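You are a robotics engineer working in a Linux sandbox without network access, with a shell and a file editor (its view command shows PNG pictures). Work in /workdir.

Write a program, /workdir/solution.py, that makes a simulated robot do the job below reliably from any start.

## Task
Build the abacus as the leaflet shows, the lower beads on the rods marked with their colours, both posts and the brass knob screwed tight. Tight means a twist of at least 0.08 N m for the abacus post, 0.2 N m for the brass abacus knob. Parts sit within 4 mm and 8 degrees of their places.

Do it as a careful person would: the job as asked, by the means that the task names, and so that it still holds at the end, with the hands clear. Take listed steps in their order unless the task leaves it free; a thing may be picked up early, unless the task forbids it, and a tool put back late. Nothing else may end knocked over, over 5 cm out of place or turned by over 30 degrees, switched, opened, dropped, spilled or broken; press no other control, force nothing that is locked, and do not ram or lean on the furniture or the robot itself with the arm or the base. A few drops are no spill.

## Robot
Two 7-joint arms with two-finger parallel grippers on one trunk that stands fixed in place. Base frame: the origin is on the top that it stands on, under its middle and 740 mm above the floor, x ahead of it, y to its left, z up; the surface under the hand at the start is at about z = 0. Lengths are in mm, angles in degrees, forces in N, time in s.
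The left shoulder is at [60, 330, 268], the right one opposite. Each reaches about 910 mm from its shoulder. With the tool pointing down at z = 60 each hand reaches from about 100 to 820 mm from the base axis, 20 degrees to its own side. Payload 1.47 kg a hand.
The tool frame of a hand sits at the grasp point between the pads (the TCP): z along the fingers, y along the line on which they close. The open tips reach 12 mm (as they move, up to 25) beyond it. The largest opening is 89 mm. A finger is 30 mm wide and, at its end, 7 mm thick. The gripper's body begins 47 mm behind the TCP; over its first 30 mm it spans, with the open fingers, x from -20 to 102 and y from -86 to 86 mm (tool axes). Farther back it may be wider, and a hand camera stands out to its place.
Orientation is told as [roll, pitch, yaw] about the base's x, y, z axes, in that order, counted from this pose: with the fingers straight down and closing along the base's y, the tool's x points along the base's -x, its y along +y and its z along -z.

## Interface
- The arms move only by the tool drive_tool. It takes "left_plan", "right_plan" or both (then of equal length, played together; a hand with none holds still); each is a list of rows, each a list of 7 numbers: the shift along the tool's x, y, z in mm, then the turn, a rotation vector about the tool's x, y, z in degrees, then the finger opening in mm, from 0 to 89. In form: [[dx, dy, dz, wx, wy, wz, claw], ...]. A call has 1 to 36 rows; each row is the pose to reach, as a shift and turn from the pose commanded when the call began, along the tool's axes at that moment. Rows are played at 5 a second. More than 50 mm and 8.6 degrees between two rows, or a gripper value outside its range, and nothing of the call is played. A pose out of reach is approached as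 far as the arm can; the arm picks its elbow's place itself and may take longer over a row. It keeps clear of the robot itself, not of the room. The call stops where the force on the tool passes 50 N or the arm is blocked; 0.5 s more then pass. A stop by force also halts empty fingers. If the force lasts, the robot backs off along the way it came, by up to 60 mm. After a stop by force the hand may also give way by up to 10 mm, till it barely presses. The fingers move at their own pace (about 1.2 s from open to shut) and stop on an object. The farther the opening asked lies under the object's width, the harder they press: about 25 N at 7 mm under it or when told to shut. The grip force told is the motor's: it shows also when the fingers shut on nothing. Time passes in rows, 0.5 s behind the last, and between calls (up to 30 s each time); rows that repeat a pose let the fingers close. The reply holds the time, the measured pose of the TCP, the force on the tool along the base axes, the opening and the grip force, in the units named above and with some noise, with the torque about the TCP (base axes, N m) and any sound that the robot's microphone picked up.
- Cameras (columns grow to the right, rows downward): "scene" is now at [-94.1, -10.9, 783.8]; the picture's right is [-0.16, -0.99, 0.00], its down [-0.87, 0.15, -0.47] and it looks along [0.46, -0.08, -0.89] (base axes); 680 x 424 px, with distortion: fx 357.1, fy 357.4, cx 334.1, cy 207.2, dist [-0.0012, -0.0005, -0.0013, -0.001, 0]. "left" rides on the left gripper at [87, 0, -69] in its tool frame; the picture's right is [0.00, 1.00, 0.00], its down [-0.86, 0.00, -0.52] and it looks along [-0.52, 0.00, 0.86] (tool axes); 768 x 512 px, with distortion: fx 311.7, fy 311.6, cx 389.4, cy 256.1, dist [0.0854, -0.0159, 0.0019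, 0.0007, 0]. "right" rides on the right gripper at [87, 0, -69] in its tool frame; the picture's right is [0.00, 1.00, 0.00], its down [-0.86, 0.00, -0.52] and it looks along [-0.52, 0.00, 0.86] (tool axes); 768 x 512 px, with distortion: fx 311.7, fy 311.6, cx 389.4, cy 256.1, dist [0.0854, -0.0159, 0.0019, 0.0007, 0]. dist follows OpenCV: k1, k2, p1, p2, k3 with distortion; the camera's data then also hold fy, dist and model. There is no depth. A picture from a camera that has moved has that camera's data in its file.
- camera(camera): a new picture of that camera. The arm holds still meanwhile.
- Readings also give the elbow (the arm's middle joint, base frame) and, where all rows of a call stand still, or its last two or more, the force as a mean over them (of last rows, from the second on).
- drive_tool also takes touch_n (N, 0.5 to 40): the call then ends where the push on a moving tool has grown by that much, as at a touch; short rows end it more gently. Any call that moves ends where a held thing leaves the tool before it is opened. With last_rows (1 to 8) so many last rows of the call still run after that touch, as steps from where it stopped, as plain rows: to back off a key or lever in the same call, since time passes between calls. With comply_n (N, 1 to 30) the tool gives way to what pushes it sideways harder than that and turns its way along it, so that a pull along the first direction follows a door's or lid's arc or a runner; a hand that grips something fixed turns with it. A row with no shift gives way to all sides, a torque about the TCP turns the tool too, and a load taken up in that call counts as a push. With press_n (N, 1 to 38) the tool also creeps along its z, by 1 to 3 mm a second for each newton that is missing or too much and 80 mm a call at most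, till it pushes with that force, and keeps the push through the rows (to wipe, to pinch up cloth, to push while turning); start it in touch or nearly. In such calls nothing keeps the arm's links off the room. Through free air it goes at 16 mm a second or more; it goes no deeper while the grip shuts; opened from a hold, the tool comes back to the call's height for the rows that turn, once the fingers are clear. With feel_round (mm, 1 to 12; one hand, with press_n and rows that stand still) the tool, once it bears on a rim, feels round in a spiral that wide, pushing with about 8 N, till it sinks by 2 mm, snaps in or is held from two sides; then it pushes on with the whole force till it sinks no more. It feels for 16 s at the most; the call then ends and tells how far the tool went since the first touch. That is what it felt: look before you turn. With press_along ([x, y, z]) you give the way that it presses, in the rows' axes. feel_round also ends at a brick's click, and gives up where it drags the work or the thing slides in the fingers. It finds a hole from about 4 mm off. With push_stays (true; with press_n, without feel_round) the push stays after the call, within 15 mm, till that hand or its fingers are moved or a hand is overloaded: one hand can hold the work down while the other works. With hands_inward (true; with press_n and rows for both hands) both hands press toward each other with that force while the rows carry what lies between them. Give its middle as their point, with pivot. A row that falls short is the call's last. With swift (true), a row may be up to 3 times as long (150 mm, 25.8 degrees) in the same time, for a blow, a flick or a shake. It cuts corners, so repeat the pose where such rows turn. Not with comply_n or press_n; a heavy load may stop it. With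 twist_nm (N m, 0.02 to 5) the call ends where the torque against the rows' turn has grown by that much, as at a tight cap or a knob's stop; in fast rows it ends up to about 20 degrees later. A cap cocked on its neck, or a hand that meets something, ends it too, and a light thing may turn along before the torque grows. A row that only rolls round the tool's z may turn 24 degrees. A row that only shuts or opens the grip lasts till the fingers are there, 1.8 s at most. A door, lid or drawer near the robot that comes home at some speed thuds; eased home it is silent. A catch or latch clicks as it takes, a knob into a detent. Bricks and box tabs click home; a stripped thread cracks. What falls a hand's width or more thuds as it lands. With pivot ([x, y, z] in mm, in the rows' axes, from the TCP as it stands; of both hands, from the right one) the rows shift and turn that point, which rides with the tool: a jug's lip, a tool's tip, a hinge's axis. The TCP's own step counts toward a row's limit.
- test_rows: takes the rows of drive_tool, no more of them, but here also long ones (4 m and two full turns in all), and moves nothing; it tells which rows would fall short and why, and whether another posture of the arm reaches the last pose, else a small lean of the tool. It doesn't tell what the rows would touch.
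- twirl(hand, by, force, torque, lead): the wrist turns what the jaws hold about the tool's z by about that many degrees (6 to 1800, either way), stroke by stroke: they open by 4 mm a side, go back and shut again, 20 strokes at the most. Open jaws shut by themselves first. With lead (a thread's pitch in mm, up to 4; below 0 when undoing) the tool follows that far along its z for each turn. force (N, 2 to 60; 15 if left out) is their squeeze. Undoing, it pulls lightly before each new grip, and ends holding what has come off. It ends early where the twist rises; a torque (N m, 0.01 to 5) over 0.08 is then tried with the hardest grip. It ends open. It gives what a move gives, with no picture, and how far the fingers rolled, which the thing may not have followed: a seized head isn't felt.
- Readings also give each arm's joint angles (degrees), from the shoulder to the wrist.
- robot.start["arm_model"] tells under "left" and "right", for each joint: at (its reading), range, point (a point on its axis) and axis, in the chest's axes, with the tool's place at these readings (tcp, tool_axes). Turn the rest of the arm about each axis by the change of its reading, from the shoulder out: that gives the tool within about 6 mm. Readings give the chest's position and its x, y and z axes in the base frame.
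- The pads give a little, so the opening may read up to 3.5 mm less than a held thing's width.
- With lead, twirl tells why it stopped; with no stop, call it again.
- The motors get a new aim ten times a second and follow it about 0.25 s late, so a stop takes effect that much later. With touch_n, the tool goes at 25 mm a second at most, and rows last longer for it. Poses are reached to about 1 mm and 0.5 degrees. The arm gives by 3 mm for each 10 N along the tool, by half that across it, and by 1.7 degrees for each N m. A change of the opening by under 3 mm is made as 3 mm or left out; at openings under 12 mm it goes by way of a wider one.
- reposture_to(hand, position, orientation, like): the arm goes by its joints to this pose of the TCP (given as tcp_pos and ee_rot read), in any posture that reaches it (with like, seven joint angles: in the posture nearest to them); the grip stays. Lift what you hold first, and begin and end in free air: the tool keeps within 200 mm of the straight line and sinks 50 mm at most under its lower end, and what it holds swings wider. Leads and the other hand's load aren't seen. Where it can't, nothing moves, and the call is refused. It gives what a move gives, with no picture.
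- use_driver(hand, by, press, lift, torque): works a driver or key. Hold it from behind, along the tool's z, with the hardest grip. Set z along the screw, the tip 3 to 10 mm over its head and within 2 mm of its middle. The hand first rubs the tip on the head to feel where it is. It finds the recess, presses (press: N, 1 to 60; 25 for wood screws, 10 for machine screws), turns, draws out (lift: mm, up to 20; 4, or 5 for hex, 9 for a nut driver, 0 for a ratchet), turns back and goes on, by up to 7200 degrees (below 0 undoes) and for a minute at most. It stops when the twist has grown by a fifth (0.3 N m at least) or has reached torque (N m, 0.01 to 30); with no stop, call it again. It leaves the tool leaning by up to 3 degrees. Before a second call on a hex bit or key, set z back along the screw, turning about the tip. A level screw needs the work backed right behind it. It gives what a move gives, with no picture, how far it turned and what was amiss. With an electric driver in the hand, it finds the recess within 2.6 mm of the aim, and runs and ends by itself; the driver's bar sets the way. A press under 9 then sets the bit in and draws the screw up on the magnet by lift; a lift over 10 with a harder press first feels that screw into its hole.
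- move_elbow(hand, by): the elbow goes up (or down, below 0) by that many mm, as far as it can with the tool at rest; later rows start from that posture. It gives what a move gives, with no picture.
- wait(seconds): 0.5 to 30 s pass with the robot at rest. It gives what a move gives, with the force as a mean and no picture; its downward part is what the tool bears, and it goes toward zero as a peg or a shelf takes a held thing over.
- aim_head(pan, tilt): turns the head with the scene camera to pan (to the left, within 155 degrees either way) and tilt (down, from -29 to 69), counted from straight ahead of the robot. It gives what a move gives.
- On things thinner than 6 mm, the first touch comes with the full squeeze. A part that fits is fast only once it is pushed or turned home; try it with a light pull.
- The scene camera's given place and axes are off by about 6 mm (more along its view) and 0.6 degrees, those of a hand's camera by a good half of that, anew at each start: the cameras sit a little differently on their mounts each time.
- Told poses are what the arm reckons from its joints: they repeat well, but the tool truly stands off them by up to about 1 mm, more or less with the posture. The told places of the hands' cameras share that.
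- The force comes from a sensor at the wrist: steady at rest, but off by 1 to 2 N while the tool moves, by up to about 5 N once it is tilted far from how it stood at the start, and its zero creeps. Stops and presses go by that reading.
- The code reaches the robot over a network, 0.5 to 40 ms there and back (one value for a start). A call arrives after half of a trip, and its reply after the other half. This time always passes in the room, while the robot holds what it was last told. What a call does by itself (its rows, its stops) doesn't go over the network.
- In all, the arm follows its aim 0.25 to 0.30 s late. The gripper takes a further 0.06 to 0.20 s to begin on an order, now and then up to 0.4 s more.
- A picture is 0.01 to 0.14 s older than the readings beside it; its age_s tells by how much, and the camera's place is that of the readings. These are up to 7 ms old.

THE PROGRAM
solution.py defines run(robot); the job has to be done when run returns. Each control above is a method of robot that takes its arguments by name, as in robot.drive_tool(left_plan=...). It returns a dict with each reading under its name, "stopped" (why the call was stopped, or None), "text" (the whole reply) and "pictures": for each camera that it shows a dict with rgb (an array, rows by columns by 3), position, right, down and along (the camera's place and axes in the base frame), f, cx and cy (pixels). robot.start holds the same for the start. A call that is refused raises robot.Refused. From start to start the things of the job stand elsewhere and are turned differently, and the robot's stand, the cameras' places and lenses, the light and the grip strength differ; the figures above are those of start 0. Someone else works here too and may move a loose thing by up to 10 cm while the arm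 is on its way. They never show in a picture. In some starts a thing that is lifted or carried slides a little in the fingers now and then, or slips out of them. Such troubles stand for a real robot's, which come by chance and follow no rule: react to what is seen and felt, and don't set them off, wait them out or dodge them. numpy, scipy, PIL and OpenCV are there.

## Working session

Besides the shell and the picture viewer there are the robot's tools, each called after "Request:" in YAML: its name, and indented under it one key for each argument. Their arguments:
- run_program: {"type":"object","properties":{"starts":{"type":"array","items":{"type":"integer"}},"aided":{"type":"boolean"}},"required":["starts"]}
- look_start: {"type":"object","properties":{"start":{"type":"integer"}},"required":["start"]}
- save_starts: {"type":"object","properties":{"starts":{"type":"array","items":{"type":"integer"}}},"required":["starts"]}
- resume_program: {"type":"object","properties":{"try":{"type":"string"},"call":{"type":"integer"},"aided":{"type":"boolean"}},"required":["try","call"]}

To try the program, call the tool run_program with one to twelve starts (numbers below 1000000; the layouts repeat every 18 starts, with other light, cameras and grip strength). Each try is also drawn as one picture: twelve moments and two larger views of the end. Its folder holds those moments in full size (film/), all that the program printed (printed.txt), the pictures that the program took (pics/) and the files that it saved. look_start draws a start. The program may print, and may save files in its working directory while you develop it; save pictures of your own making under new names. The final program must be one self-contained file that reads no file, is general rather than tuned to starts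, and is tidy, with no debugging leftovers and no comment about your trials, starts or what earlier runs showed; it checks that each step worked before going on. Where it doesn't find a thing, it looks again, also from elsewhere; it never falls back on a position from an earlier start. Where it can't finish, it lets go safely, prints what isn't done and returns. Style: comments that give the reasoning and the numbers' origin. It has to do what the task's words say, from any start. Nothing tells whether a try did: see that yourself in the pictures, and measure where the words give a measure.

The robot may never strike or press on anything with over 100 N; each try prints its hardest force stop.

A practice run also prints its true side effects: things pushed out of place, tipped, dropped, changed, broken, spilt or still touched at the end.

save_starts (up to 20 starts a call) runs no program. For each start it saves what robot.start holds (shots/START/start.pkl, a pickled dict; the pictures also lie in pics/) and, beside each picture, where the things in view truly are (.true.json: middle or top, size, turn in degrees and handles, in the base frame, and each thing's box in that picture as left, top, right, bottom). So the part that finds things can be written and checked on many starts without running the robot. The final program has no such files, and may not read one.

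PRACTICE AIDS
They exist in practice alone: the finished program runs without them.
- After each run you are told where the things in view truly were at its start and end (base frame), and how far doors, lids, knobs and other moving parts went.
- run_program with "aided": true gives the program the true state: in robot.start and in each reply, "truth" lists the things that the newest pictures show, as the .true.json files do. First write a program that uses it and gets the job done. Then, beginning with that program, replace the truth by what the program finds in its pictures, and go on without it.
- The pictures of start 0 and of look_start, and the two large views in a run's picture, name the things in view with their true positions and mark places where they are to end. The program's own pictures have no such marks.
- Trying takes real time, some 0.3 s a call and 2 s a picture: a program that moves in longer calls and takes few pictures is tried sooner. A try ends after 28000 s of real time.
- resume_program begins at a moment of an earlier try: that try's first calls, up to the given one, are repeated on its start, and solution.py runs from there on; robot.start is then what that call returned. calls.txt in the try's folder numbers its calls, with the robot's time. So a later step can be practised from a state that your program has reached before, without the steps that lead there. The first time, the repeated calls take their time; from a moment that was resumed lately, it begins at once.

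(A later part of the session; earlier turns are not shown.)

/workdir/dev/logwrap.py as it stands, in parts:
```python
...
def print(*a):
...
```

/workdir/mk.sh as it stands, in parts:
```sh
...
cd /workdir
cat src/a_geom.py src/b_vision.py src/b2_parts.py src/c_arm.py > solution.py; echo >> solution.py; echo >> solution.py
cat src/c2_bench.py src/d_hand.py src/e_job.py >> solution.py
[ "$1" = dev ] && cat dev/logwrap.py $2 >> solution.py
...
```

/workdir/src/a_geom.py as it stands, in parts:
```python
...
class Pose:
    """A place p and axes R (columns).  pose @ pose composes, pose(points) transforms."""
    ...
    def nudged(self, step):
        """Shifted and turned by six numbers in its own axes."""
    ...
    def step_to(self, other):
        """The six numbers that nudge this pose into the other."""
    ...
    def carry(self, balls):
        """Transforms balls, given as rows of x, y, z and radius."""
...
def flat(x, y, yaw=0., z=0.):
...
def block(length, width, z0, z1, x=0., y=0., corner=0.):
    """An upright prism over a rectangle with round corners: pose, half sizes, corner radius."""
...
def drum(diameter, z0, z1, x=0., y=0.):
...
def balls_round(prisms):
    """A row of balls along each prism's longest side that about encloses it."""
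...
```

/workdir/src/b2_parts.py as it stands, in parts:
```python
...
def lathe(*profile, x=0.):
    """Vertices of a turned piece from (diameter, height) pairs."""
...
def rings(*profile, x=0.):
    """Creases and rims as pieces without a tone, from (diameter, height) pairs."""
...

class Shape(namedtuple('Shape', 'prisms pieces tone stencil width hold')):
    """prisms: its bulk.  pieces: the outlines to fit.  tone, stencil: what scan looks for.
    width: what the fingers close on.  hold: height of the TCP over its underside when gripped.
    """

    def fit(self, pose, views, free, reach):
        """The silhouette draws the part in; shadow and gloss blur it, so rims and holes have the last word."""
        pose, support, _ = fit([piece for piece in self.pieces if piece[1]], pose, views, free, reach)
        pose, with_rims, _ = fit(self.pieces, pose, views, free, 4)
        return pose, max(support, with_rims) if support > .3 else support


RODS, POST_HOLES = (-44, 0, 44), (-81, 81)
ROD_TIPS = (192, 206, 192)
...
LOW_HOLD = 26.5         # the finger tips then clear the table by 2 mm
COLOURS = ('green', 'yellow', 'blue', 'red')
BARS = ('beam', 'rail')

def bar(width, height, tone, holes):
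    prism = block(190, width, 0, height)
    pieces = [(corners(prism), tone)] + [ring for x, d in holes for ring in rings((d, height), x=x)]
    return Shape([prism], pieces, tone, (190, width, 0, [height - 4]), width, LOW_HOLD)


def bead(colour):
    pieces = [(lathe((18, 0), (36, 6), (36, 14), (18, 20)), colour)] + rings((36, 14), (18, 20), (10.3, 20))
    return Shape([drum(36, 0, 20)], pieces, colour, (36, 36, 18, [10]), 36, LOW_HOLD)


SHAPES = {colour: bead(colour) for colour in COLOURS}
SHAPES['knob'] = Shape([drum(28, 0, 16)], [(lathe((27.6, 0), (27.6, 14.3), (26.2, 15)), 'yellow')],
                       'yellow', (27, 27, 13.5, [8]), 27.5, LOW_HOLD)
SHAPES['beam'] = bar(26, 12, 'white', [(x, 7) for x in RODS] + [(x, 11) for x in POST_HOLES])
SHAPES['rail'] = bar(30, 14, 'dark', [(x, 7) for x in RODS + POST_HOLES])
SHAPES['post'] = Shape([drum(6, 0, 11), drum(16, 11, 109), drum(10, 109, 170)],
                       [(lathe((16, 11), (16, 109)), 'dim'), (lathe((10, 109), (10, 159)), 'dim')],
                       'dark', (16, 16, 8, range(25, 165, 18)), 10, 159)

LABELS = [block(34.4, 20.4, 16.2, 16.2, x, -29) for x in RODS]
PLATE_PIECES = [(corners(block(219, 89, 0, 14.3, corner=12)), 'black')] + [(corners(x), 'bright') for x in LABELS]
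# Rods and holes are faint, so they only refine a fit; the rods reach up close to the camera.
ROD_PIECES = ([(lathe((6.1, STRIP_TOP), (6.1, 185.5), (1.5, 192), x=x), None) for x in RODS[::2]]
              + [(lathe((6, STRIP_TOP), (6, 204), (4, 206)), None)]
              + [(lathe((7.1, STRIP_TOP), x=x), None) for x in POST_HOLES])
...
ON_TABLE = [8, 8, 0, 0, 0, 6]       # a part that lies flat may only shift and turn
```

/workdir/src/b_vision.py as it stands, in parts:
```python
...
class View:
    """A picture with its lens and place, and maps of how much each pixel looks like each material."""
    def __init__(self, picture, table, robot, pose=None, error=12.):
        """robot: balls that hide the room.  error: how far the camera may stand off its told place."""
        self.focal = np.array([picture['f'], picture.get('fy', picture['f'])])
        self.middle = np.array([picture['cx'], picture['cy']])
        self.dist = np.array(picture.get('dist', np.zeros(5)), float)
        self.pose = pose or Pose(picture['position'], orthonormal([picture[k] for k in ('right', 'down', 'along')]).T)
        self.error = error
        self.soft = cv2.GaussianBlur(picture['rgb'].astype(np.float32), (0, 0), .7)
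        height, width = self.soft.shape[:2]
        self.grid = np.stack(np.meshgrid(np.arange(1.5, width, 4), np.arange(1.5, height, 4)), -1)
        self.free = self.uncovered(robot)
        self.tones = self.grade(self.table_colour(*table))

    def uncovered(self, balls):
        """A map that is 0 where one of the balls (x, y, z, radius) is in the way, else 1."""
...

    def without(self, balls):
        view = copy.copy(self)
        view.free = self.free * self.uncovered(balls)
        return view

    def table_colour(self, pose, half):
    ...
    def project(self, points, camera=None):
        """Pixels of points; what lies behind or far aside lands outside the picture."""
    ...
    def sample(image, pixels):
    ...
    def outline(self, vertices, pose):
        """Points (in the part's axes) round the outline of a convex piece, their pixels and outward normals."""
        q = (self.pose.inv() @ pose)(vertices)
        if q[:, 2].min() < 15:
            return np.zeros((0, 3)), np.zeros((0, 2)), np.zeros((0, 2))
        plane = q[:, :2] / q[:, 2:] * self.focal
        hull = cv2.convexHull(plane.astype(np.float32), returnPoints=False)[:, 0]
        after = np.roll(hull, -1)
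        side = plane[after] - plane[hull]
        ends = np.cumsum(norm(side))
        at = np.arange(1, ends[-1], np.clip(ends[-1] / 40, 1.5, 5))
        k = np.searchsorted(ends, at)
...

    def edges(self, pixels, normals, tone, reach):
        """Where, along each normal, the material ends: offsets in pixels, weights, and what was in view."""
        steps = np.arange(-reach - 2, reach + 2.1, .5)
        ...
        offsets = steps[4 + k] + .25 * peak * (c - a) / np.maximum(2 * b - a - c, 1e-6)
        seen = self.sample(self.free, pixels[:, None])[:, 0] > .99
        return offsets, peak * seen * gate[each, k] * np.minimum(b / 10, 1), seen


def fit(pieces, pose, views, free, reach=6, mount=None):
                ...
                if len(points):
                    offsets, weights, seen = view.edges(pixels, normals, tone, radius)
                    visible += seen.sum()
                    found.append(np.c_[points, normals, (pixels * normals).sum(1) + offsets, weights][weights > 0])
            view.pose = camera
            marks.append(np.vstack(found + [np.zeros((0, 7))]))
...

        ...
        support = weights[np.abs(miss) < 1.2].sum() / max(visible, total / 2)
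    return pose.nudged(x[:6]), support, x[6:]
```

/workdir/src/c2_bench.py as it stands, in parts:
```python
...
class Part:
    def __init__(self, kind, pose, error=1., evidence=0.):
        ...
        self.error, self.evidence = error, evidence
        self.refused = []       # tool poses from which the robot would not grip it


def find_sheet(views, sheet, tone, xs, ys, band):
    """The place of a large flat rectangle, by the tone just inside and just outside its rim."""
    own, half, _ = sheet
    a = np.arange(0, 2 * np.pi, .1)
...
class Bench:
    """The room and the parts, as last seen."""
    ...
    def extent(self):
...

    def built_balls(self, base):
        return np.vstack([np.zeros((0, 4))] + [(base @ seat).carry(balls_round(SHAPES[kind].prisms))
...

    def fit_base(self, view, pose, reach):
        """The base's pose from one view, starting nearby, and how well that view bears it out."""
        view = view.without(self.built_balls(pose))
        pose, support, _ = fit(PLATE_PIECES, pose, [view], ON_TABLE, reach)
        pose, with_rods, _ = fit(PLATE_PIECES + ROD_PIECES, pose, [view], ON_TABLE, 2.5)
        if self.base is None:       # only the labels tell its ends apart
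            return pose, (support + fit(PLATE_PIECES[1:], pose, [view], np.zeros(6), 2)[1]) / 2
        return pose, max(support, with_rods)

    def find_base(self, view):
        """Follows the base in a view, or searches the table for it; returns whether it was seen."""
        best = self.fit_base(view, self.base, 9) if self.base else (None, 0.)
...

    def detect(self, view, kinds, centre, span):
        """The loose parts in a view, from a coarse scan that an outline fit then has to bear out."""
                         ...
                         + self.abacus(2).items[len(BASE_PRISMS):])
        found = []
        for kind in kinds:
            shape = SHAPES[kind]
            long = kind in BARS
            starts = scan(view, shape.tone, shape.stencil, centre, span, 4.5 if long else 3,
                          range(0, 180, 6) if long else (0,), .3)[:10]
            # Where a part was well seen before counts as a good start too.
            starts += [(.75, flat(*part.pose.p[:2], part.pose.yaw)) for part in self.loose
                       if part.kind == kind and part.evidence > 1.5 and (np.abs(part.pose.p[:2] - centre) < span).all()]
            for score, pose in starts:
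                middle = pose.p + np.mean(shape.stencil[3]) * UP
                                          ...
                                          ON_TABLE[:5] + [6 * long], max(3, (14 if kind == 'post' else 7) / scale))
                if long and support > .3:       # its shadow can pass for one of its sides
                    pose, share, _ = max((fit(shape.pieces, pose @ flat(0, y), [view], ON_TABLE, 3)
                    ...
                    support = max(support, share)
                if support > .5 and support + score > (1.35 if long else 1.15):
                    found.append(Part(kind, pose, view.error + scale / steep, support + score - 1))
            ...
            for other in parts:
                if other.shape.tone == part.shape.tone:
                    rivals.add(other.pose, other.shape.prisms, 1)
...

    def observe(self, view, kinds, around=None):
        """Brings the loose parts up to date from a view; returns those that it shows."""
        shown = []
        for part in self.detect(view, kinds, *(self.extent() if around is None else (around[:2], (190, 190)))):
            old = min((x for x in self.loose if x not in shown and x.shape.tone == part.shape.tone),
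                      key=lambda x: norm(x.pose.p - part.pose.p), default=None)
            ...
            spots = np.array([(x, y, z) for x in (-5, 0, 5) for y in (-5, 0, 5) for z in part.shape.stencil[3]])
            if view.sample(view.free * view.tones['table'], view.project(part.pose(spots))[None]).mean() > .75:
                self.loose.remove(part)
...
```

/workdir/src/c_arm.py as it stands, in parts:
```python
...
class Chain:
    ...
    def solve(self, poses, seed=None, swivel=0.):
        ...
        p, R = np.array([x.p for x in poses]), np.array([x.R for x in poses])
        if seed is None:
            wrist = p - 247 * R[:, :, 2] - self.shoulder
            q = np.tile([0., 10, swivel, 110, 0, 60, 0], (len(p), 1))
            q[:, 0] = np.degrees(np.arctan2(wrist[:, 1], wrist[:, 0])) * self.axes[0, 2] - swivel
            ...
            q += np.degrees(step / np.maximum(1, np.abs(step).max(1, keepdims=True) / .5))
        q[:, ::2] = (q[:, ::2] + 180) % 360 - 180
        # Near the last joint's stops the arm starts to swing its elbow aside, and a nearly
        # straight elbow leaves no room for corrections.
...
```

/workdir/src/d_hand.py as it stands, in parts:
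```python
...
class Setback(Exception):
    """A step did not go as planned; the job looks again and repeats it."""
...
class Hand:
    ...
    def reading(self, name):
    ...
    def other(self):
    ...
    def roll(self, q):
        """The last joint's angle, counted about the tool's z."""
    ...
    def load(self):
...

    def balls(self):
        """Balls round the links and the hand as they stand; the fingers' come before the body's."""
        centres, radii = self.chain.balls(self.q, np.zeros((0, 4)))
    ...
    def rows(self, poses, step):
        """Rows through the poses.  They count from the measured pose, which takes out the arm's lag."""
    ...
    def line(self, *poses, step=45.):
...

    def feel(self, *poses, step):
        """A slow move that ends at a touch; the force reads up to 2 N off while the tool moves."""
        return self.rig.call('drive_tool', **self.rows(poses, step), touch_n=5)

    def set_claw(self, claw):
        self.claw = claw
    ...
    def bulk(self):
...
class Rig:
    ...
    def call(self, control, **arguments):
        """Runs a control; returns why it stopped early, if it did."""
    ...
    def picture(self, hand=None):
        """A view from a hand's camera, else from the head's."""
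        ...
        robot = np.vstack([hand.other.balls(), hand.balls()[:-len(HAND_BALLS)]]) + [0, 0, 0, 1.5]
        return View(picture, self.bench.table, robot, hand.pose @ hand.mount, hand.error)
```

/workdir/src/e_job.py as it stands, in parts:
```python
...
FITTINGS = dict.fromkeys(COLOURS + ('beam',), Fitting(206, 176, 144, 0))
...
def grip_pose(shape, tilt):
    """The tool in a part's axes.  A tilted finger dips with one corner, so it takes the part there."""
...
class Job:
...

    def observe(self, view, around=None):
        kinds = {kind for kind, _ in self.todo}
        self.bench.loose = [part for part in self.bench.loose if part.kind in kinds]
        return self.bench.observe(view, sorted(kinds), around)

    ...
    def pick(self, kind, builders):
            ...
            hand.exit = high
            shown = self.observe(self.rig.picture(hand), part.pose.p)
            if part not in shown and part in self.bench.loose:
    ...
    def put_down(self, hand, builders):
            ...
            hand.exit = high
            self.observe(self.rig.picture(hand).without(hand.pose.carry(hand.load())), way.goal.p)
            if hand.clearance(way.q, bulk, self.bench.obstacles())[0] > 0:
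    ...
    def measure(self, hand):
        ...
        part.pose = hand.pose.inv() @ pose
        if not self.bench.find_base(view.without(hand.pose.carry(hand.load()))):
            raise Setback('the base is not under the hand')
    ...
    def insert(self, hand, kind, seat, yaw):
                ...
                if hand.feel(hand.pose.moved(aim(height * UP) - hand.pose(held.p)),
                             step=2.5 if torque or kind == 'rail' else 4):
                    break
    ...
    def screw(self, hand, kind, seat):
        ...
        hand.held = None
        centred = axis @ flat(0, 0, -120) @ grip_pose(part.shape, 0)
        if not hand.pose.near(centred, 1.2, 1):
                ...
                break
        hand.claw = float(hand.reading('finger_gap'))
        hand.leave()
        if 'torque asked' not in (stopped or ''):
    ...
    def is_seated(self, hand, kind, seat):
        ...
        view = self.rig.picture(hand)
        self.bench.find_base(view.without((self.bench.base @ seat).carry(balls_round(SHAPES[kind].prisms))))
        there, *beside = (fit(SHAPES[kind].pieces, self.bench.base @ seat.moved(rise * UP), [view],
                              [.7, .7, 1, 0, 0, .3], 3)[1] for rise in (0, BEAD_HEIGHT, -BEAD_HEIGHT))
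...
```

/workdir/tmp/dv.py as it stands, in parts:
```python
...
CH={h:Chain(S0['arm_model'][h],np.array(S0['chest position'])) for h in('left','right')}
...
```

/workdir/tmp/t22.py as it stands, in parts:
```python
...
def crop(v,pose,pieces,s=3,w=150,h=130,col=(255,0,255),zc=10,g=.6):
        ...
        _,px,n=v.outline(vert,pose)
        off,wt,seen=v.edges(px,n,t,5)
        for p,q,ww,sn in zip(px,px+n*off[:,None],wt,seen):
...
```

```bash
cd /workdir; python3 - <<'E'
p='src/b_vision.py'; s=open(p).read()
s=s.replace('''        self.free = self.uncovered(robot)
''','''        self.free = self.uncovered(robot)
        self.cover = np.full((height, width), -1e3, np.float32)     # what lies below this height is hidden
''')
s=s.replace('''    def without(self, balls):
        view = copy.copy(self)
        view.free = self.free * self.uncovered(balls)
        return view
''','''    def behind(self, parts):
        """The same view, knowing that these parts (kind, pose) hide what lies lower than they do."""
        view = copy.copy(self)
        for kind, pose in parts:
            for points in (pose(corners(prism)) for prism in SHAPES[kind].prisms):
                hull = cv2.convexHull(self.project(points).astype(np.int32))
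                layer = cv2.fillConvexPoly(np.full_like(self.cover, -1e3), hull, points[:, 2].min() + 2)
                view.cover = np.maximum(view.cover, cv2.dilate(layer, np.ones((7, 7), np.uint8)))
        return view
''')
s=s.replace('''and outward normals."""
        q = (self.pose''','''and outward normals."""
        q = (self.pose''')
s=s.replace('''        """Where, along each normal, the material ends: offsets in pixels, weights, and what was in view."""''',
'''        """Where, along each normal, the material ends: offsets in pixels, and their weights."""''')
s=s.replace('''        seen = self.sample(self.free, pixels[:, None])[:, 0] > .99
        return offsets, peak * seen * gate[each, k] * np.minimum(b / 10, 1), seen
''','''        return offsets, peak * gate[each, k] * np.minimum(b / 10, 1)

    def shows(self, pixels, heights):
        return (self.sample(self.free, pixels[None])[0] > .99) & (self.sample(self.cover, pixels[None])[0] < heights)
''')
s=s.replace('''            found = []
            for vertices, tone in pieces:
                points, pixels, normals = view.outline(vertices, pose.nudged(x[:6]))
''','''            part, found = pose.nudged(x[:6]), []
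            for vertices, tone in pieces:
                points, pixels, normals = view.outline(vertices, part)
''')
s=s.replace('''                    offsets, weights, seen = view.edges(pixels, normals, tone, radius)
                    visible += seen.sum()
                    found.append(np.c_[points, normals, (pixels * normals).sum(1) + offsets, weights][weights > 0])
''','''                    offsets, weights = view.edges(pixels, normals, tone, radius)
                    seen = view.shows(pixels, part(points)[:, 2] + 1)
                    visible += seen.sum()
                    found.append(np.c_[points, normals, (pixels * normals).sum(1) + offsets, weights][seen & (weights > 0)])
''')
s=s.replace('''    return pose.nudged(x[:6]), support, x[6:]''','''    return pose.nudged(x[:6]), support, x[6:]


def best_fit(pieces, starts, views, free, reach):
    """The pose and support of the best of the fits from several starts."""
    return max((fit(pieces, start, views, free, reach)[:2] for start in starts), key=lambda pair: pair[1])''')
open(p,'w').write(s)

p='src/b2_parts.py'; s=open(p).read()
old=s[s.index("class Shape("):s.index("RODS, POST_HOLES")]
new='''class Shape(namedtuple('Shape', 'prisms silhouette lines tone stencil width hold')):
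    """prisms: its bulk.  silhouette, lines: the pieces for a first and for a final fit.
    tone, stencil: what scan looks for.  width: what the fingers close on.
    hold: height of the TCP over its underside when it is gripped.
    """

    def fit(self, pose, views, free, reach):
        """The silhouette draws the part in; shadow and gloss blur it, so rims and holes have the last word."""
        caught = fit(self.silhouette, pose, views, free, reach)[0]
        starts = [caught, pose]
        if self.stencil[0] > self.stencil[1] and free[1] > 3:       # a bar's shadow can pass for one of its sides
            starts += [caught @ flat(0, y) for y in (-3, 3, -6, 6)] + [fit(self.lines, pose, views, free, reach)[0]]
        return best_fit(self.lines, starts, views, free, 3)


'''
s=s.replace(old,new)
old=s[s.index("def bar(width"):s.index("LABELS =")]
new='''def bar(width, height, tone, holes):
    prism = block(190, width, 0, height)
    lines = [(corners(prism), None)] + [ring for x, d in holes for ring in rings((d, height), x=x)]
    return Shape([prism], [(corners(prism), tone)], lines, tone, (190, width, 0, [height - 4]), width, LOW_HOLD)


def bead(colour):
    silhouette = [(lathe((18, 0), (36, 6), (36, 14), (18, 20)), colour)]
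    return Shape([drum(36, 0, 20)], silhouette, silhouette + rings((36, 14), (18, 20), (10.3, 20)),
                 colour, (36, 36, 18, [10]), 36, LOW_HOLD)


KNOB_WALL = [(lathe((27.4, 4), (27.4, 16)), 'yellow')]
POST_SHAFT = [(lathe((16, 11), (16, 109)), 'dim'), (lathe((10, 109), (10, 159)), 'dim')]
SHAPES = {colour: bead(colour) for colour in COLOURS}
SHAPES['beam'] = bar(26, 12, 'white', [(x, 7) for x in RODS] + [(x, 11) for x in POST_HOLES])
SHAPES['rail'] = bar(30, 14, 'dark', [(x, 7) for x in RODS + POST_HOLES])
SHAPES['knob'] = Shape([drum(28, 0, 16)], KNOB_WALL, KNOB_WALL + rings((27.4, 16)),
                       'yellow', (27, 27, 13.5, [10]), 27.5, LOW_HOLD)
SHAPES['post'] = Shape([drum(6, 0, 11), drum(16, 11, 109), drum(10, 109, 170)], POST_SHAFT, POST_SHAFT,
                       'dark', (16, 16, 8, range(25, 165, 18)), 10, 159)

'''
s=s.replace(old,new)
open(p,'w').write(s)

p='src/c_arm.py'; s=open(p).read()
s=s.replace('''        q[:, ::2] = (q[:, ::2] + 180) % 360 - 180
''','''        if seed is None:
            q[:, ::2] = (q[:, ::2] + 180) % 360 - 180
''')
open(p,'w').write(s)

p='src/c2_bench.py'; s=open(p).read()
old=s[s.index("    def built_balls("):s.index("    def find_base(")]
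new='''    def fit_base(self, view, pose, reach):
        """The base's pose from one view, starting nearby, and how well that view bears it out."""
        view = view.behind((kind, pose @ seat) for kind, seat in self.built)
        caught, support, _ = fit(PLATE_PIECES, pose, [view], ON_TABLE, reach)
        bars = [(seat(vertices), None) for kind, seat in self.built if kind in BARS for vertices, _ in SHAPES[kind].lines]
        pose, whole = best_fit(PLATE_PIECES + ROD_PIECES + bars, (caught, pose), [view], ON_TABLE, 3)
        if self.base is None:       # only the labels tell its ends apart
            return pose, (support + fit(PLATE_PIECES[1:], pose, [view], np.zeros(6), 2)[1]) / 2
        return pose, max(support, whole)

'''
s=s.replace(old,new)
s=s.replace("def detect(self, view, kinds, centre, span):","def detect(self, view, kinds, centre, span, target=None):")
old=s[s.index("            # Where a part was well seen"):s.index("            for score, pose in starts:")]
new='''            if target is not None and target.kind == kind:      # gloss may hide it from the scan
                starts.append((.75, flat(*target.pose.p[:2], target.pose.yaw)))
'''
s=s.replace(old,new)
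old=s[s.index("                if long and support > .3:"):s.index("                if support > .5 and support + score")]
s=s.replace(old,"")
s=s.replace('''    def observe(self, view, kinds, around=None):
        """Brings the loose parts up to date from a view; returns those that it shows."""
        shown = []
        for part in self.detect(view, kinds, *(self.extent() if around is None else (around[:2], (190, 190)))):
''','''    def observe(self, view, kinds, around=None, target=None):
        """Brings the loose parts up to date from a view; returns those that it shows."""
        shown = []
        for part in self.detect(view, kinds, *(self.extent() if around is None else (around[:2], (190, 190))), target):
''')
s=s.replace("if other.shape.tone == part.shape.tone:","if other.is_like(part):")
s=s.replace("if x not in shown and x.shape.tone == part.shape.tone)","if x not in shown and x.is_like(part))")
s=s.replace('''        self.refused = []       # tool poses from which the robot would not grip it
''','''        self.refused = []       # tool poses from which the robot would not grip it

    def is_like(self, other):
        """Whether one could be taken for the other: gloss turns the black rail as white as the beam."""
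        return self.shape.tone == other.shape.tone or {self.kind, other.kind} == set(BARS)
''')
s=s.replace("""            if view.sample(view.free * view.tones['table'], view.project(part.pose(spots))[None]).mean() > .75:""",
"""            bare = view.free * view.tones['table'] * (view.cover < 0)
            if view.sample(bare, view.project(part.pose(spots))[None]).mean() > .75:""")
open(p,'w').write(s)

p='src/d_hand.py'; s=open(p).read()
s=s.replace('''        return View(picture, self.bench.table, robot, hand.pose @ hand.mount, hand.error)''',
'''        view = View(picture, self.bench.table, robot, hand.pose @ hand.mount, hand.error)
        return view''').replace('''        view = View(picture, self.bench.table, robot, hand.pose @ hand.mount, hand.error)
        return view''','''        return View(picture, self.bench.table, robot, hand.pose @ hand.mount, hand.error)''')
s=s.replace('''    def feel(self, *poses, step):
        """A slow move that ends at a touch; the force reads up to 2 N off while the tool moves."""
        return self.rig.call('drive_tool', **self.rows(poses, step), touch_n=5)''','''    def feel(self, *poses, step, touch=5):
        """A slow move that ends at a touch; the force reads up to 2 N off while the tool moves."""
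        return self.rig.call('drive_tool', **self.rows(poses, step), touch_n=touch)''')
s=s.replace('''    def balls(self):
        """Balls round the links''','''    def past_load(self, view):
        return view.behind([(self.held.kind, self.pose @ self.held.pose)])

    def balls(self):
        """Balls round the links''')
open(p,'w').write(s)

p='src/e_job.py'; s=open(p).read()
s=s.replace('''    def observe(self, view, around=None):''','''    def observe(self, view, around=None, target=None):''')
s=s.replace("sorted(kinds), around)","sorted(kinds), around, target)")
s=s.replace("self.observe(self.rig.picture(hand), part.pose.p)","self.observe(self.rig.picture(hand), part.pose.p, part)")
s=s.replace("self.rig.picture(hand).without(hand.pose.carry(hand.load()))","hand.past_load(self.rig.picture(hand))")
s=s.replace("view.without(hand.pose.carry(hand.load()))","hand.past_load(view)")
s=s.replace("view.without((self.bench.base @ seat).carry(balls_round(SHAPES[kind].prisms)))","view.behind([(kind, self.bench.base @ seat)])")
s=s.replace("fit(SHAPES[kind].pieces, self","fit(SHAPES[kind].lines, self")
s=s.replace('''                             step=2.5 if torque or kind == 'rail' else 4):''','''                             step=2.5 if torque or kind == 'rail' else 4, touch=10 if kind in COLOURS else 5):''')
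old=s[s.index("        centred = axis @ flat(0, 0, -120)"):s.index("        hand.claw = float(hand.reading('finger_gap'))")]
new='''        # A stroke rolls the wrist by 160 degrees; at the joint's stop the elbow would swing aside.
        centred = axis @ flat(0, 0, hand.roll(hand.q) - 120 + TWIRL_START) @ grip_pose(part.shape, 0)
        hand.line(centred)
        for _ in range(5):      # the threads' pitch is 1; a call ends after about a minute
            stopped = self.rig.call('twirl', hand=hand.side, by=1800, torque=FITTINGS[kind].torque, lead=1)
            hand.claw = float(hand.reading('finger_gap'))
            if stopped:
                break
            hand.roll_to(-TWIRL_START)
'''
new='''        hand.line(axis @ flat(0, 0, -120) @ grip_pose(part.shape, 0))
        for _ in range(5):      # the threads' pitch is 1; a call ends after about a minute
            hand.roll_to(-80)   # a stroke takes 160 degrees; at the wrist's stop the elbow would swing aside
            stopped = self.rig.call('twirl', hand=hand.side, by=1800, torque=FITTINGS[kind].torque, lead=1)
            hand.claw = float(hand.reading('finger_gap'))
            if stopped:
                break
'''
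s=s.replace(old+"        hand.claw = float(hand.reading('finger_gap'))\n",new)
open(p,'w').write(s)

p='src/d_hand.py'; s=open(p).read()
s=s.replace('''    def set_claw(self, claw):''','''    def roll_to(self, angle):
        rolls = np.linspace(0, angle - self.roll(self.q), 18)[1:]
        if self.rig.call('drive_tool', **{f'{self.side}_plan': [[0, 0, 0, 0, 0, x, self.claw] for x in rolls.tolist()]}):
            raise Setback('the wrist does not roll freely')

    def set_claw(self, claw):''')
open(p,'w').write(s)
E
sed -i 's/\.pieces/.lines/g' tmp/t20.py tmp/t21.py tmp/t22.py tmp/t26.py tmp/t29.py tmp/t30.py; sed -i 's/off,wt,seen=v.edges(px,n,t,5)/off,wt=v.edges(px,n,t,5); seen=v.shows(px,999)/' tmp/t22.py
cat > tmp/t32.py <<'E'
# replays measure pictures: in-hand fit and base fit
exec(open('tmp/dv.py').read())
def bench(d):
    b=Bench([CH[h].shoulder for h in CH]); b.table=(Pose(*d['table'][0]),d['table'][1]); b.base=Pose(*d['base']); b.leaflet=d['leaflet'] and Pose(*d['leaflet']); b.built=[(k,Pose(*p)) for k,p in d['built']]
    b.stand=d['stand'] and Pose(*d['stand']); return b
if __name__=='__main__':
 R={}
 for run in sys.argv[1:]:
  last=None
  for f in sorted(glob.glob(f'runs/{run}/p*.pkl')):
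    d=pickle.load(open(f,'rb'))
    if d['by']!='measure' or last=='measure': last=d['by']; continue
    last=d['by']; v=load(f); b=bench(d); k=d['held'][0]; nom=v.tool@Pose(*d['held'][1])
    p,s=SHAPES[k].fit(nom,[v],[.4,.3,.7,0,.05,0] if k=='post' else [3,1,3,0,1,0],14)
    t=time.time(); q,sb=b.fit_base(v.behind([(k,p)]),b.base,9); t=time.time()-t
    tr=[x for x in d['truth'] if 'base' in x['name']]
    R.setdefault(k if k not in COLOURS[:3] else 'bead',[]).append([*nom.step_to(p)[[0,1,2,4]],s,sb,*(q.p[:2]-tr[0]['centre'][:2] if tr else [0,0]),t])
 for k,r in R.items(): r=np.array(r); print(k,len(r),'mean',r.mean(0),'sd',r.std(0)[[0,1,2,3,6,7]],'min',r[:,4:6].min(0))
E
python3 tmp/t32.py 013_start{0,1,3,5,11}
```

```text
post 10 mean [ 0.08 -0.05 -0.11  0.    0.66  0.89  0.1  -0.11  0.05] sd [0.12 0.09 0.14 0.   0.42 0.61] min [0.54 0.77]
bead 60 mean [-0.15 -0.01  0.04  0.17  0.76  0.85  0.13 -0.09  0.05] sd [0.53 0.09 0.43 0.25 0.47 0.53] min [0.46 0.72]
beam 4 mean [-0.37 -0.02 -0.14  0.09  0.93  0.88  0.31 -0.28  0.05] sd [0.28 0.05 0.17 0.22 0.39 0.83] min [0.88 0.76]
red 12 mean [-0.17  0.    0.04  0.    0.84  0.81  0.36 -0.25  0.06] sd [0.34 0.08 0.38 0.36 0.55 0.49] min [0.68 0.71]
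rail 3 mean [ 0.01  0.07 -0.09 -0.    0.8   0.75  0.03  0.1   0.06] sd [0.17 0.04 0.37 0.25 0.47 0.64] min [0.79 0.63]
knob 3 mean [-0.98 -0.03 -0.21 -0.1   0.91  0.81  0.18  0.35  0.08] sd [0.15 0.09 0.2  0.01 0.46 0.86] min [0.86 0.45]
```

```bash
cd /workdir; ls; cat mk.sh; wc -l src/*; ls runs | tail -20
```

```text
dev
mk.sh
pics
runs
shots
solution.py
src
start0
tmp
#!/bin/bash
# mk.sh dev | final
cd /workdir
cat src/a_geom.py src/b_vision.py src/b2_parts.py src/c_arm.py > solution.py; echo >> solution.py; echo >> solution.py
cat src/c2_bench.py src/d_hand.py src/e_job.py >> solution.py
[ "$1" = dev ] && cat dev/logwrap.py $2 >> solution.py
python3 -c "import ast;ast.parse(open('solution.py').read())"; wc -l solution.py
  146 src/a_geom.py
  106 src/b2_parts.py
  184 src/b_vision.py
  185 src/c2_bench.py
  119 src/c_arm.py
  225 src/d_hand.py
  423 src/e_job.py
 1388 total
008_start18
009_start12
009_start13
009_start17
009_start2
009_start3
009_start5
009_start8
009_start9
010_start0
010_start11
011_start11
012_start0
012_start11
013_start0
013_start1
013_start11
013_start3
013_start4
013_start5
```

```bash
cd /workdir; cat src/a_geom.py src/b_vision.py
```

```text
"""Builds the toy abacus: two posts, twelve lower beads, the beam, three red beads, the rail, the knob.

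Every part is found in a survey, measured from close by, gripped, measured again in the fingers
against the base, lowered with a touch guard and looked at once it is in place.  Units: mm, degrees, N.
"""
import contextlib
import copy
import functools
import itertools
from collections import namedtuple

import cv2
import numpy as np
from scipy.spatial.transform import Rotation

# ---------------------------------------------------------------------------------- geometry

DOWN = np.diag([-1., 1., -1.])      # the tool's axes at orientation [0, 0, 0]
UP = np.array([0., 0., 1.])


def rot(x=0., y=0., z=0.):
    return Rotation.from_rotvec([x, y, z], degrees=True).as_matrix()


def orthonormal(m):
    u, _, v = np.linalg.svd(np.array(m, float))
    return u @ v


def norm(v):
    return np.linalg.norm(v, axis=-1)


def ramp(x, lo, hi):
    """0 at lo, 1 at hi, linear between."""
    return np.clip((x - lo) / (hi - lo), 0, 1)


class Pose:
    """A place p and axes R (columns).  pose @ pose composes, pose(points) transforms."""

    def __init__(self, p=(0, 0, 0), R=np.eye(3)):
        self.p, self.R = np.array(p, float), R

    def __matmul__(self, other):
        return Pose(self(other.p), self.R @ other.R)

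    def __call__(self, points):
        return np.asarray(points, float) @ self.R.T + self.p

    def inv(self):
        return Pose(-self.R.T @ self.p, self.R.T)

    def moved(self, shift):
        return Pose(self.p + shift, self.R)

    def nudged(self, step):
        """Shifted and turned by six numbers in its own axes."""
        return self @ Pose(step[:3], rot(*step[3:]))

    def step_to(self, other):
        """The six numbers that nudge this pose into the other."""
        way = self.inv() @ other
        return np.r_[way.p, Rotation.from_matrix(way.R).as_rotvec(degrees=True)]

    def near(self, other, distance, angle):
        step = self.step_to(other)
        return norm(step[:3]) < distance and norm(step[3:]) < angle

    def carry(self, balls):
        """Transforms balls, given as rows of x, y, z and radius."""
        return np.c_[self(balls[:, :3]), balls[:, 3]]

    @property
    def yaw(self):
        return np.degrees(np.arctan2(self.R[1, 0], self.R[0, 0]))


def flat(x, y, yaw=0., z=0.):
    return Pose([x, y, z], rot(z=yaw))


def block(length, width, z0, z1, x=0., y=0., corner=0.):
    """An upright prism over a rectangle with round corners: pose, half sizes, corner radius."""
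    return Pose([x, y, (z0 + z1) / 2]), np.array([length, width, z1 - z0]) / 2, corner


def drum(diameter, z0, z1, x=0., y=0.):
    return block(diameter, diameter, z0, z1, x, y, diameter / 2)


def corners(prism):
    pose, half, r = prism
    a = np.radians(np.arange(7.5, 360, 15))
    way = np.stack([np.cos(a), np.sin(a)], 1)
    xy = np.sign(way) * (half[:2] - r) + r * way
    return pose(np.vstack([np.c_[xy, np.full(len(a), z)] for z in (-half[2], half[2])]))


def balls_round(prisms):
    """A row of balls along each prism's longest side that about encloses it."""
    rows = []
    for pose, half, corner in prisms:
        long = half.argmax()
        radius = half[:2].max() + 1.5 if corner else norm(np.delete(half, long)) + 1
        end = max(half[long] - radius / 2, 0) if half[long] > radius else 0
        centres = np.outer(np.linspace(-end, end, int(2 * end / max(radius, 10)) + 1), np.eye(3)[long])
        rows.append(pose.carry(np.c_[centres, np.full(len(centres), radius)]))
    return np.vstack(rows)


def rim_distance(xy, half, r):
    """Signed distance to a rectangle with round corners."""
    d = np.abs(xy) - half + np.asarray(r)[..., None]
    return norm(np.maximum(d, 0)) + np.minimum(d.max(-1), 0) - r


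class Solids:
    """Prisms to keep clear of, each with the margin that it asks for."""

    def __init__(self, items=()):
        self.items = list(items)

    def add(self, pose, prisms, margin):
        self.items += [(pose @ own, half, r, margin) for own, half, r in prisms]
        return self

    def distance(self, points):
        """Distance of each point to the nearest prism, less its margin."""
        points = np.asarray(points, np.float32)
        best = np.full(points.shape[:-1], 1e3, np.float32)
        for pose, half, r, margin in self.items:
            local = np.abs((points - pose.p.astype(np.float32)) @ pose.R.astype(np.float32))
            near = (local < half + margin + 120).all(-1)     # no ball of the robot is this large
            if near.any():
                local = local[near]
                d = np.stack([rim_distance(local[:, :2], half[:2], r), local[:, 2] - half[2]], -1)
                d = norm(np.maximum(d, 0)) + np.minimum(d.max(-1), 0) - margin
                best[near] = np.minimum(best[near], d)
        return best

    def hide(self, eye, point):
        """Whether the line of sight from the eye to the point meets a prism."""
        return self.distance(np.linspace(point, eye, int(norm(eye - point) / 4) + 2)).min() < 0

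# ------------------------------------------------------------------------------------ vision

# The hand's camera in the tool's axes (columns: the picture's right, down and along).
MOUNT = Pose([87, 0, -69], np.array([[0, -.855, -.5186], [1, 0, 0], [0, -.5186, .855]]))
# Every layout of the stand leaves at least this much of the table before the robot.
NEAR_TABLE = flat(330, 0), np.array([330., 400.])


class View:
    """A picture with its lens and place, and maps of how much each pixel looks like each material."""

    def __init__(self, picture, table, robot, pose=None, error=12.):
        """robot: balls that hide the room.  error: how far the camera may stand off its told place."""
        self.focal = np.array([picture['f'], picture.get('fy', picture['f'])])
        self.middle = np.array([picture['cx'], picture['cy']])
        self.dist = np.array(picture.get('dist', np.zeros(5)), float)
        self.pose = pose or Pose(picture['position'], orthonormal([picture[k] for k in ('right', 'down', 'along')]).T)
        self.error = error
        self.soft = cv2.GaussianBlur(picture['rgb'].astype(np.float32), (0, 0), .7)
        height, width = self.soft.shape[:2]
        self.grid = np.stack(np.meshgrid(np.arange(1.5, width, 4), np.arange(1.5, height, 4)), -1)
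        self.free = self.uncovered(robot)
        self.cover = np.full((height, width), -1e3, np.float32)     # what lies below this height is hidden
        self.tones = self.grade(self.table_colour(*table))

    def uncovered(self, balls):
        """A map that is 0 where one of the balls (x, y, z, radius) is in the way, else 1."""
        centres, radii = (balls[:, :3] - self.pose.p).astype(np.float32), balls[:, 3].astype(np.float32)
        along = self.rays(self.grid).astype(np.float32) @ centres.T
        covered = ((along > 0) & ((centres ** 2).sum(1) - along ** 2 < radii ** 2)).any(-1)
        return cv2.resize(1 - covered.astype(np.float32), self.soft.shape[1::-1])

    def behind(self, parts):
        """The same view, knowing that these parts (kind, pose) hide what lies lower than they do."""
        view = copy.copy(self)
        for kind, pose in parts:
            for points in (pose(corners(prism)) for prism in SHAPES[kind].prisms):
                hull = cv2.convexHull(self.project(points).astype(np.int32))
                layer = cv2.fillConvexPoly(np.full_like(self.cover, -1e3), hull, points[:, 2].min() + 2)
                view.cover = np.maximum(view.cover, cv2.dilate(layer, np.ones((7, 7), np.uint8)))
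        return view

    def table_colour(self, pose, half):
        rays = self.rays(self.grid)
        ground = self.pose.p + rays * (self.pose.p[2] / np.maximum(-rays[..., 2:], 1e-3))
        wood = self.sample(self.soft, self.grid)
        on_table = (np.abs(pose.inv()(ground)[..., :2]) < half).all(-1) & (self.sample(self.free, self.grid) > .9)
        warm = (wood[..., 0] > 1.25 * wood[..., 2]) & (wood.sum(-1) > 120)
        if (on_table & warm).sum() > 200:
            warm &= on_table
        return np.median(wood[warm], 0) if warm.any() else np.float32([160, 130, 85])

    def grade(self, wood):
        """The light's colour and the exposure drop out when a pixel is compared with the table."""
        red, green, blue = cv2.split(np.log((self.soft + 8) / (wood + 8)))
        light = (red + green) / 2
        u = red - green
        v = blue - green - .16 * light      # the table's shadows are yellower by this slope
        tones = {'red': ramp(u, .35, .7),
                 'green': ramp(u, -.2, -.45) * ramp(v, .45, .25),
                 'blue': ramp(v, .45, .75) * ramp(u, -.15, -.35)}
        plain = 1 - np.maximum(np.maximum(tones['red'], tones['green']), tones['blue'])
        tones['yellow'] = ramp(v, -.1, -.28) * ramp(light, -1.6, -1.1) * plain
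        tones['white'] = ramp(v, .08, .2) * ramp(light, -.55, -.25) * plain
        tones['dark'] = ramp(v - light, .8, 1.3) * plain
        tones['bright'] = 1 - tones['dark']
        tones['dim'] = ramp(light, -.3, -1.)
        tones['black'] = np.maximum(tones['dark'], ramp(v, .14, .26) * plain)   # gloss turns it grey
        tones['table'] = np.clip(plain - tones['yellow'] - tones['white'] - tones['dark'], 0, 1)
        tones['top'] = tones['table'] * ramp(light, -.9, -.2)       # the panelling is darker wood
        return tones

    def rays(self, pixels):
        lens = np.array([[self.focal[0], 0, self.middle[0]], [0, self.focal[1], self.middle[1]], [0, 0, 1]])
        xy = cv2.undistortPoints(pixels.reshape(-1, 1, 2), lens, self.dist).reshape(pixels.shape)
        rays = np.concatenate([xy, np.ones_like(xy[..., :1])], -1) @ self.pose.R.T
        return rays / norm(rays)[..., None]

    def project(self, points, camera=None):
        """Pixels of points; what lies behind or far aside lands outside the picture."""
        q = (camera or self.pose).inv()(points)
        depth = np.maximum(q[..., 2], 1)
        x, y = q[..., 0] / depth, q[..., 1] / depth
        r = np.minimum(x * x + y * y, 3.5)
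        k1, k2, p1, p2, k3 = self.dist
        gain = 1 + r * (k1 + r * (k2 + r * k3))
        return np.stack([x * gain + 2 * p1 * x * y + p2 * (r + 2 * x * x),
                         y * gain + 2 * p2 * x * y + p1 * (r + 2 * y * y)], -1).clip(-9, 9) * self.focal + self.middle

    @staticmethod
    def sample(image, pixels):
        return cv2.remap(image, np.atleast_3d(pixels).astype(np.float32), None, cv2.INTER_LINEAR)

    def outline(self, vertices, pose):
        """Points (in the part's axes) round the outline of a convex piece, their pixels and outward normals."""
        q = (self.pose.inv() @ pose)(vertices)
        if q[:, 2].min() < 15:
            return np.zeros((0, 3)), np.zeros((0, 2)), np.zeros((0, 2))
        plane = q[:, :2] / q[:, 2:] * self.focal
        hull = cv2.convexHull(plane.astype(np.float32), returnPoints=False)[:, 0]
        after = np.roll(hull, -1)
        side = plane[after] - plane[hull]
        ends = np.cumsum(norm(side))
        at = np.arange(1, ends[-1], np.clip(ends[-1] / 40, 1.5, 5))
        k = np.searchsorted(ends, at)
        share = 1 - (ends[k] - at) / norm(side)[k]
        points = vertices[hull[k]] + share[:, None] * (vertices[after[k]] - vertices[hull[k]])
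        return points, self.project(pose(points)), side[k][:, ::-1] * [1, -1] / norm(side)[k, None]

    def edges(self, pixels, normals, tone, reach):
        """Where, along each normal, the material ends: offsets in pixels, and their weights."""
        steps = np.arange(-reach - 2, reach + 2.1, .5)
        at = pixels[:, None] + steps[:, None] * normals[:, None]
        # The colour's slope places an edge without bias; the tone, if given, says which edge is meant.
        colour = self.sample(self.soft, at)
        score = norm(colour[:, 5:-3] - colour[:, 3:-5]) * (1 - .4 * (steps[4:-4] / reach) ** 2)
        gate = np.ones_like(score)
        if tone:
            material = self.sample(self.tones[tone], at)
            gate = ramp(material[:, :-8] - material[:, 8:], .1, .55)
        score *= gate
        each, k = np.arange(len(score)), score[:, 1:-1].argmax(1) + 1
        a, b, c = (score[each, k + j] for j in (-1, 0, 1))
        peak = (b >= a) & (b >= c) & (b > 3)
        offsets = steps[4 + k] + .25 * peak * (c - a) / np.maximum(2 * b - a - c, 1e-6)
        return offsets, peak * gate[each, k] * np.minimum(b / 10, 1)

    def shows(self, pixels, heights):
        return (self.sample(self.free, pixels[None])[0] > .99) & (self.sample(self.cover, pixels[None])[0] < heights)


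def fit(pieces, pose, views, free, reach=6, mount=None):
    """Lays a part's outlines on the edges in the views.

    pieces: (vertices, tone) of convex pieces.  free: how far the pose may be off, along and about
    its own axes (0: fixed).  mount: the same for the camera, where that is to be calibrated too.
    Returns the pose, the share of the visible outline that found its edge, and the camera's correction.
    """
    spread = np.r_[free, np.zeros(6) if mount is None else mount]
    active = np.flatnonzero(spread)
    told = [view.pose for view in views]
    x, support = np.zeros(12), 0.
    for radius in (reach, max(reach / 2, 2.5), 2.5, 2):
        marks, visible, total = [], 0, 0
        for view, camera in zip(views, told):
            view.pose = camera.nudged(x[6:])
            part, found = pose.nudged(x[:6]), []
            for vertices, tone in pieces:
                points, pixels, normals = view.outline(vertices, part)
                total += len(points)
                if len(points):
                    offsets, weights = view.edges(pixels, normals, tone, radius)
                    seen = view.shows(pixels, part(points)[:, 2] + 1)
                    visible += seen.sum()
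                    found.append(np.c_[points, normals, (pixels * normals).sum(1) + offsets, weights][seen & (weights > 0)])
            view.pose = camera
            marks.append(np.vstack(found + [np.zeros((0, 7))]))
        weights = np.concatenate([m[:, 6] for m in marks])
        if len(weights) < 8:
            return pose, 0., np.zeros(6)

        def misses(x):
            part = pose.nudged(x[:6])
            return np.concatenate([(view.project(part(m[:, :3]), camera.nudged(x[6:])) * m[:, 3:5]).sum(1) - m[:, 5]
                                   for view, camera, m in zip(views, told, marks)])

        miss = misses(x)
        if len(active):
            J = np.stack([(misses(x + .02 * np.eye(12)[k]) - miss) / .02 for k in active], 1)
            step = np.zeros(len(active))
            for scale in (radius, radius / 2, radius / 4, radius / 4):      # stray edges fade out step by step
                w = weights / (1 + ((miss + J @ step) / scale) ** 2) ** 2
                step = -np.linalg.solve(J.T * w @ J + np.diag(spread[active] ** -2),
                                        J.T * w @ miss + x[active] / spread[active] ** 2)
            x[active] += step
            miss = miss + J @ step
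        support = weights[np.abs(miss) < 1.2].sum() / max(visible, total / 2)
    return pose.nudged(x[:6]), support, x[6:]


def best_fit(pieces, starts, views, free, reach):
    """The pose and support of the best of the fits from several starts."""
    return max((fit(pieces, start, views, free, reach)[:2] for start in starts), key=lambda pair: pair[1])
```

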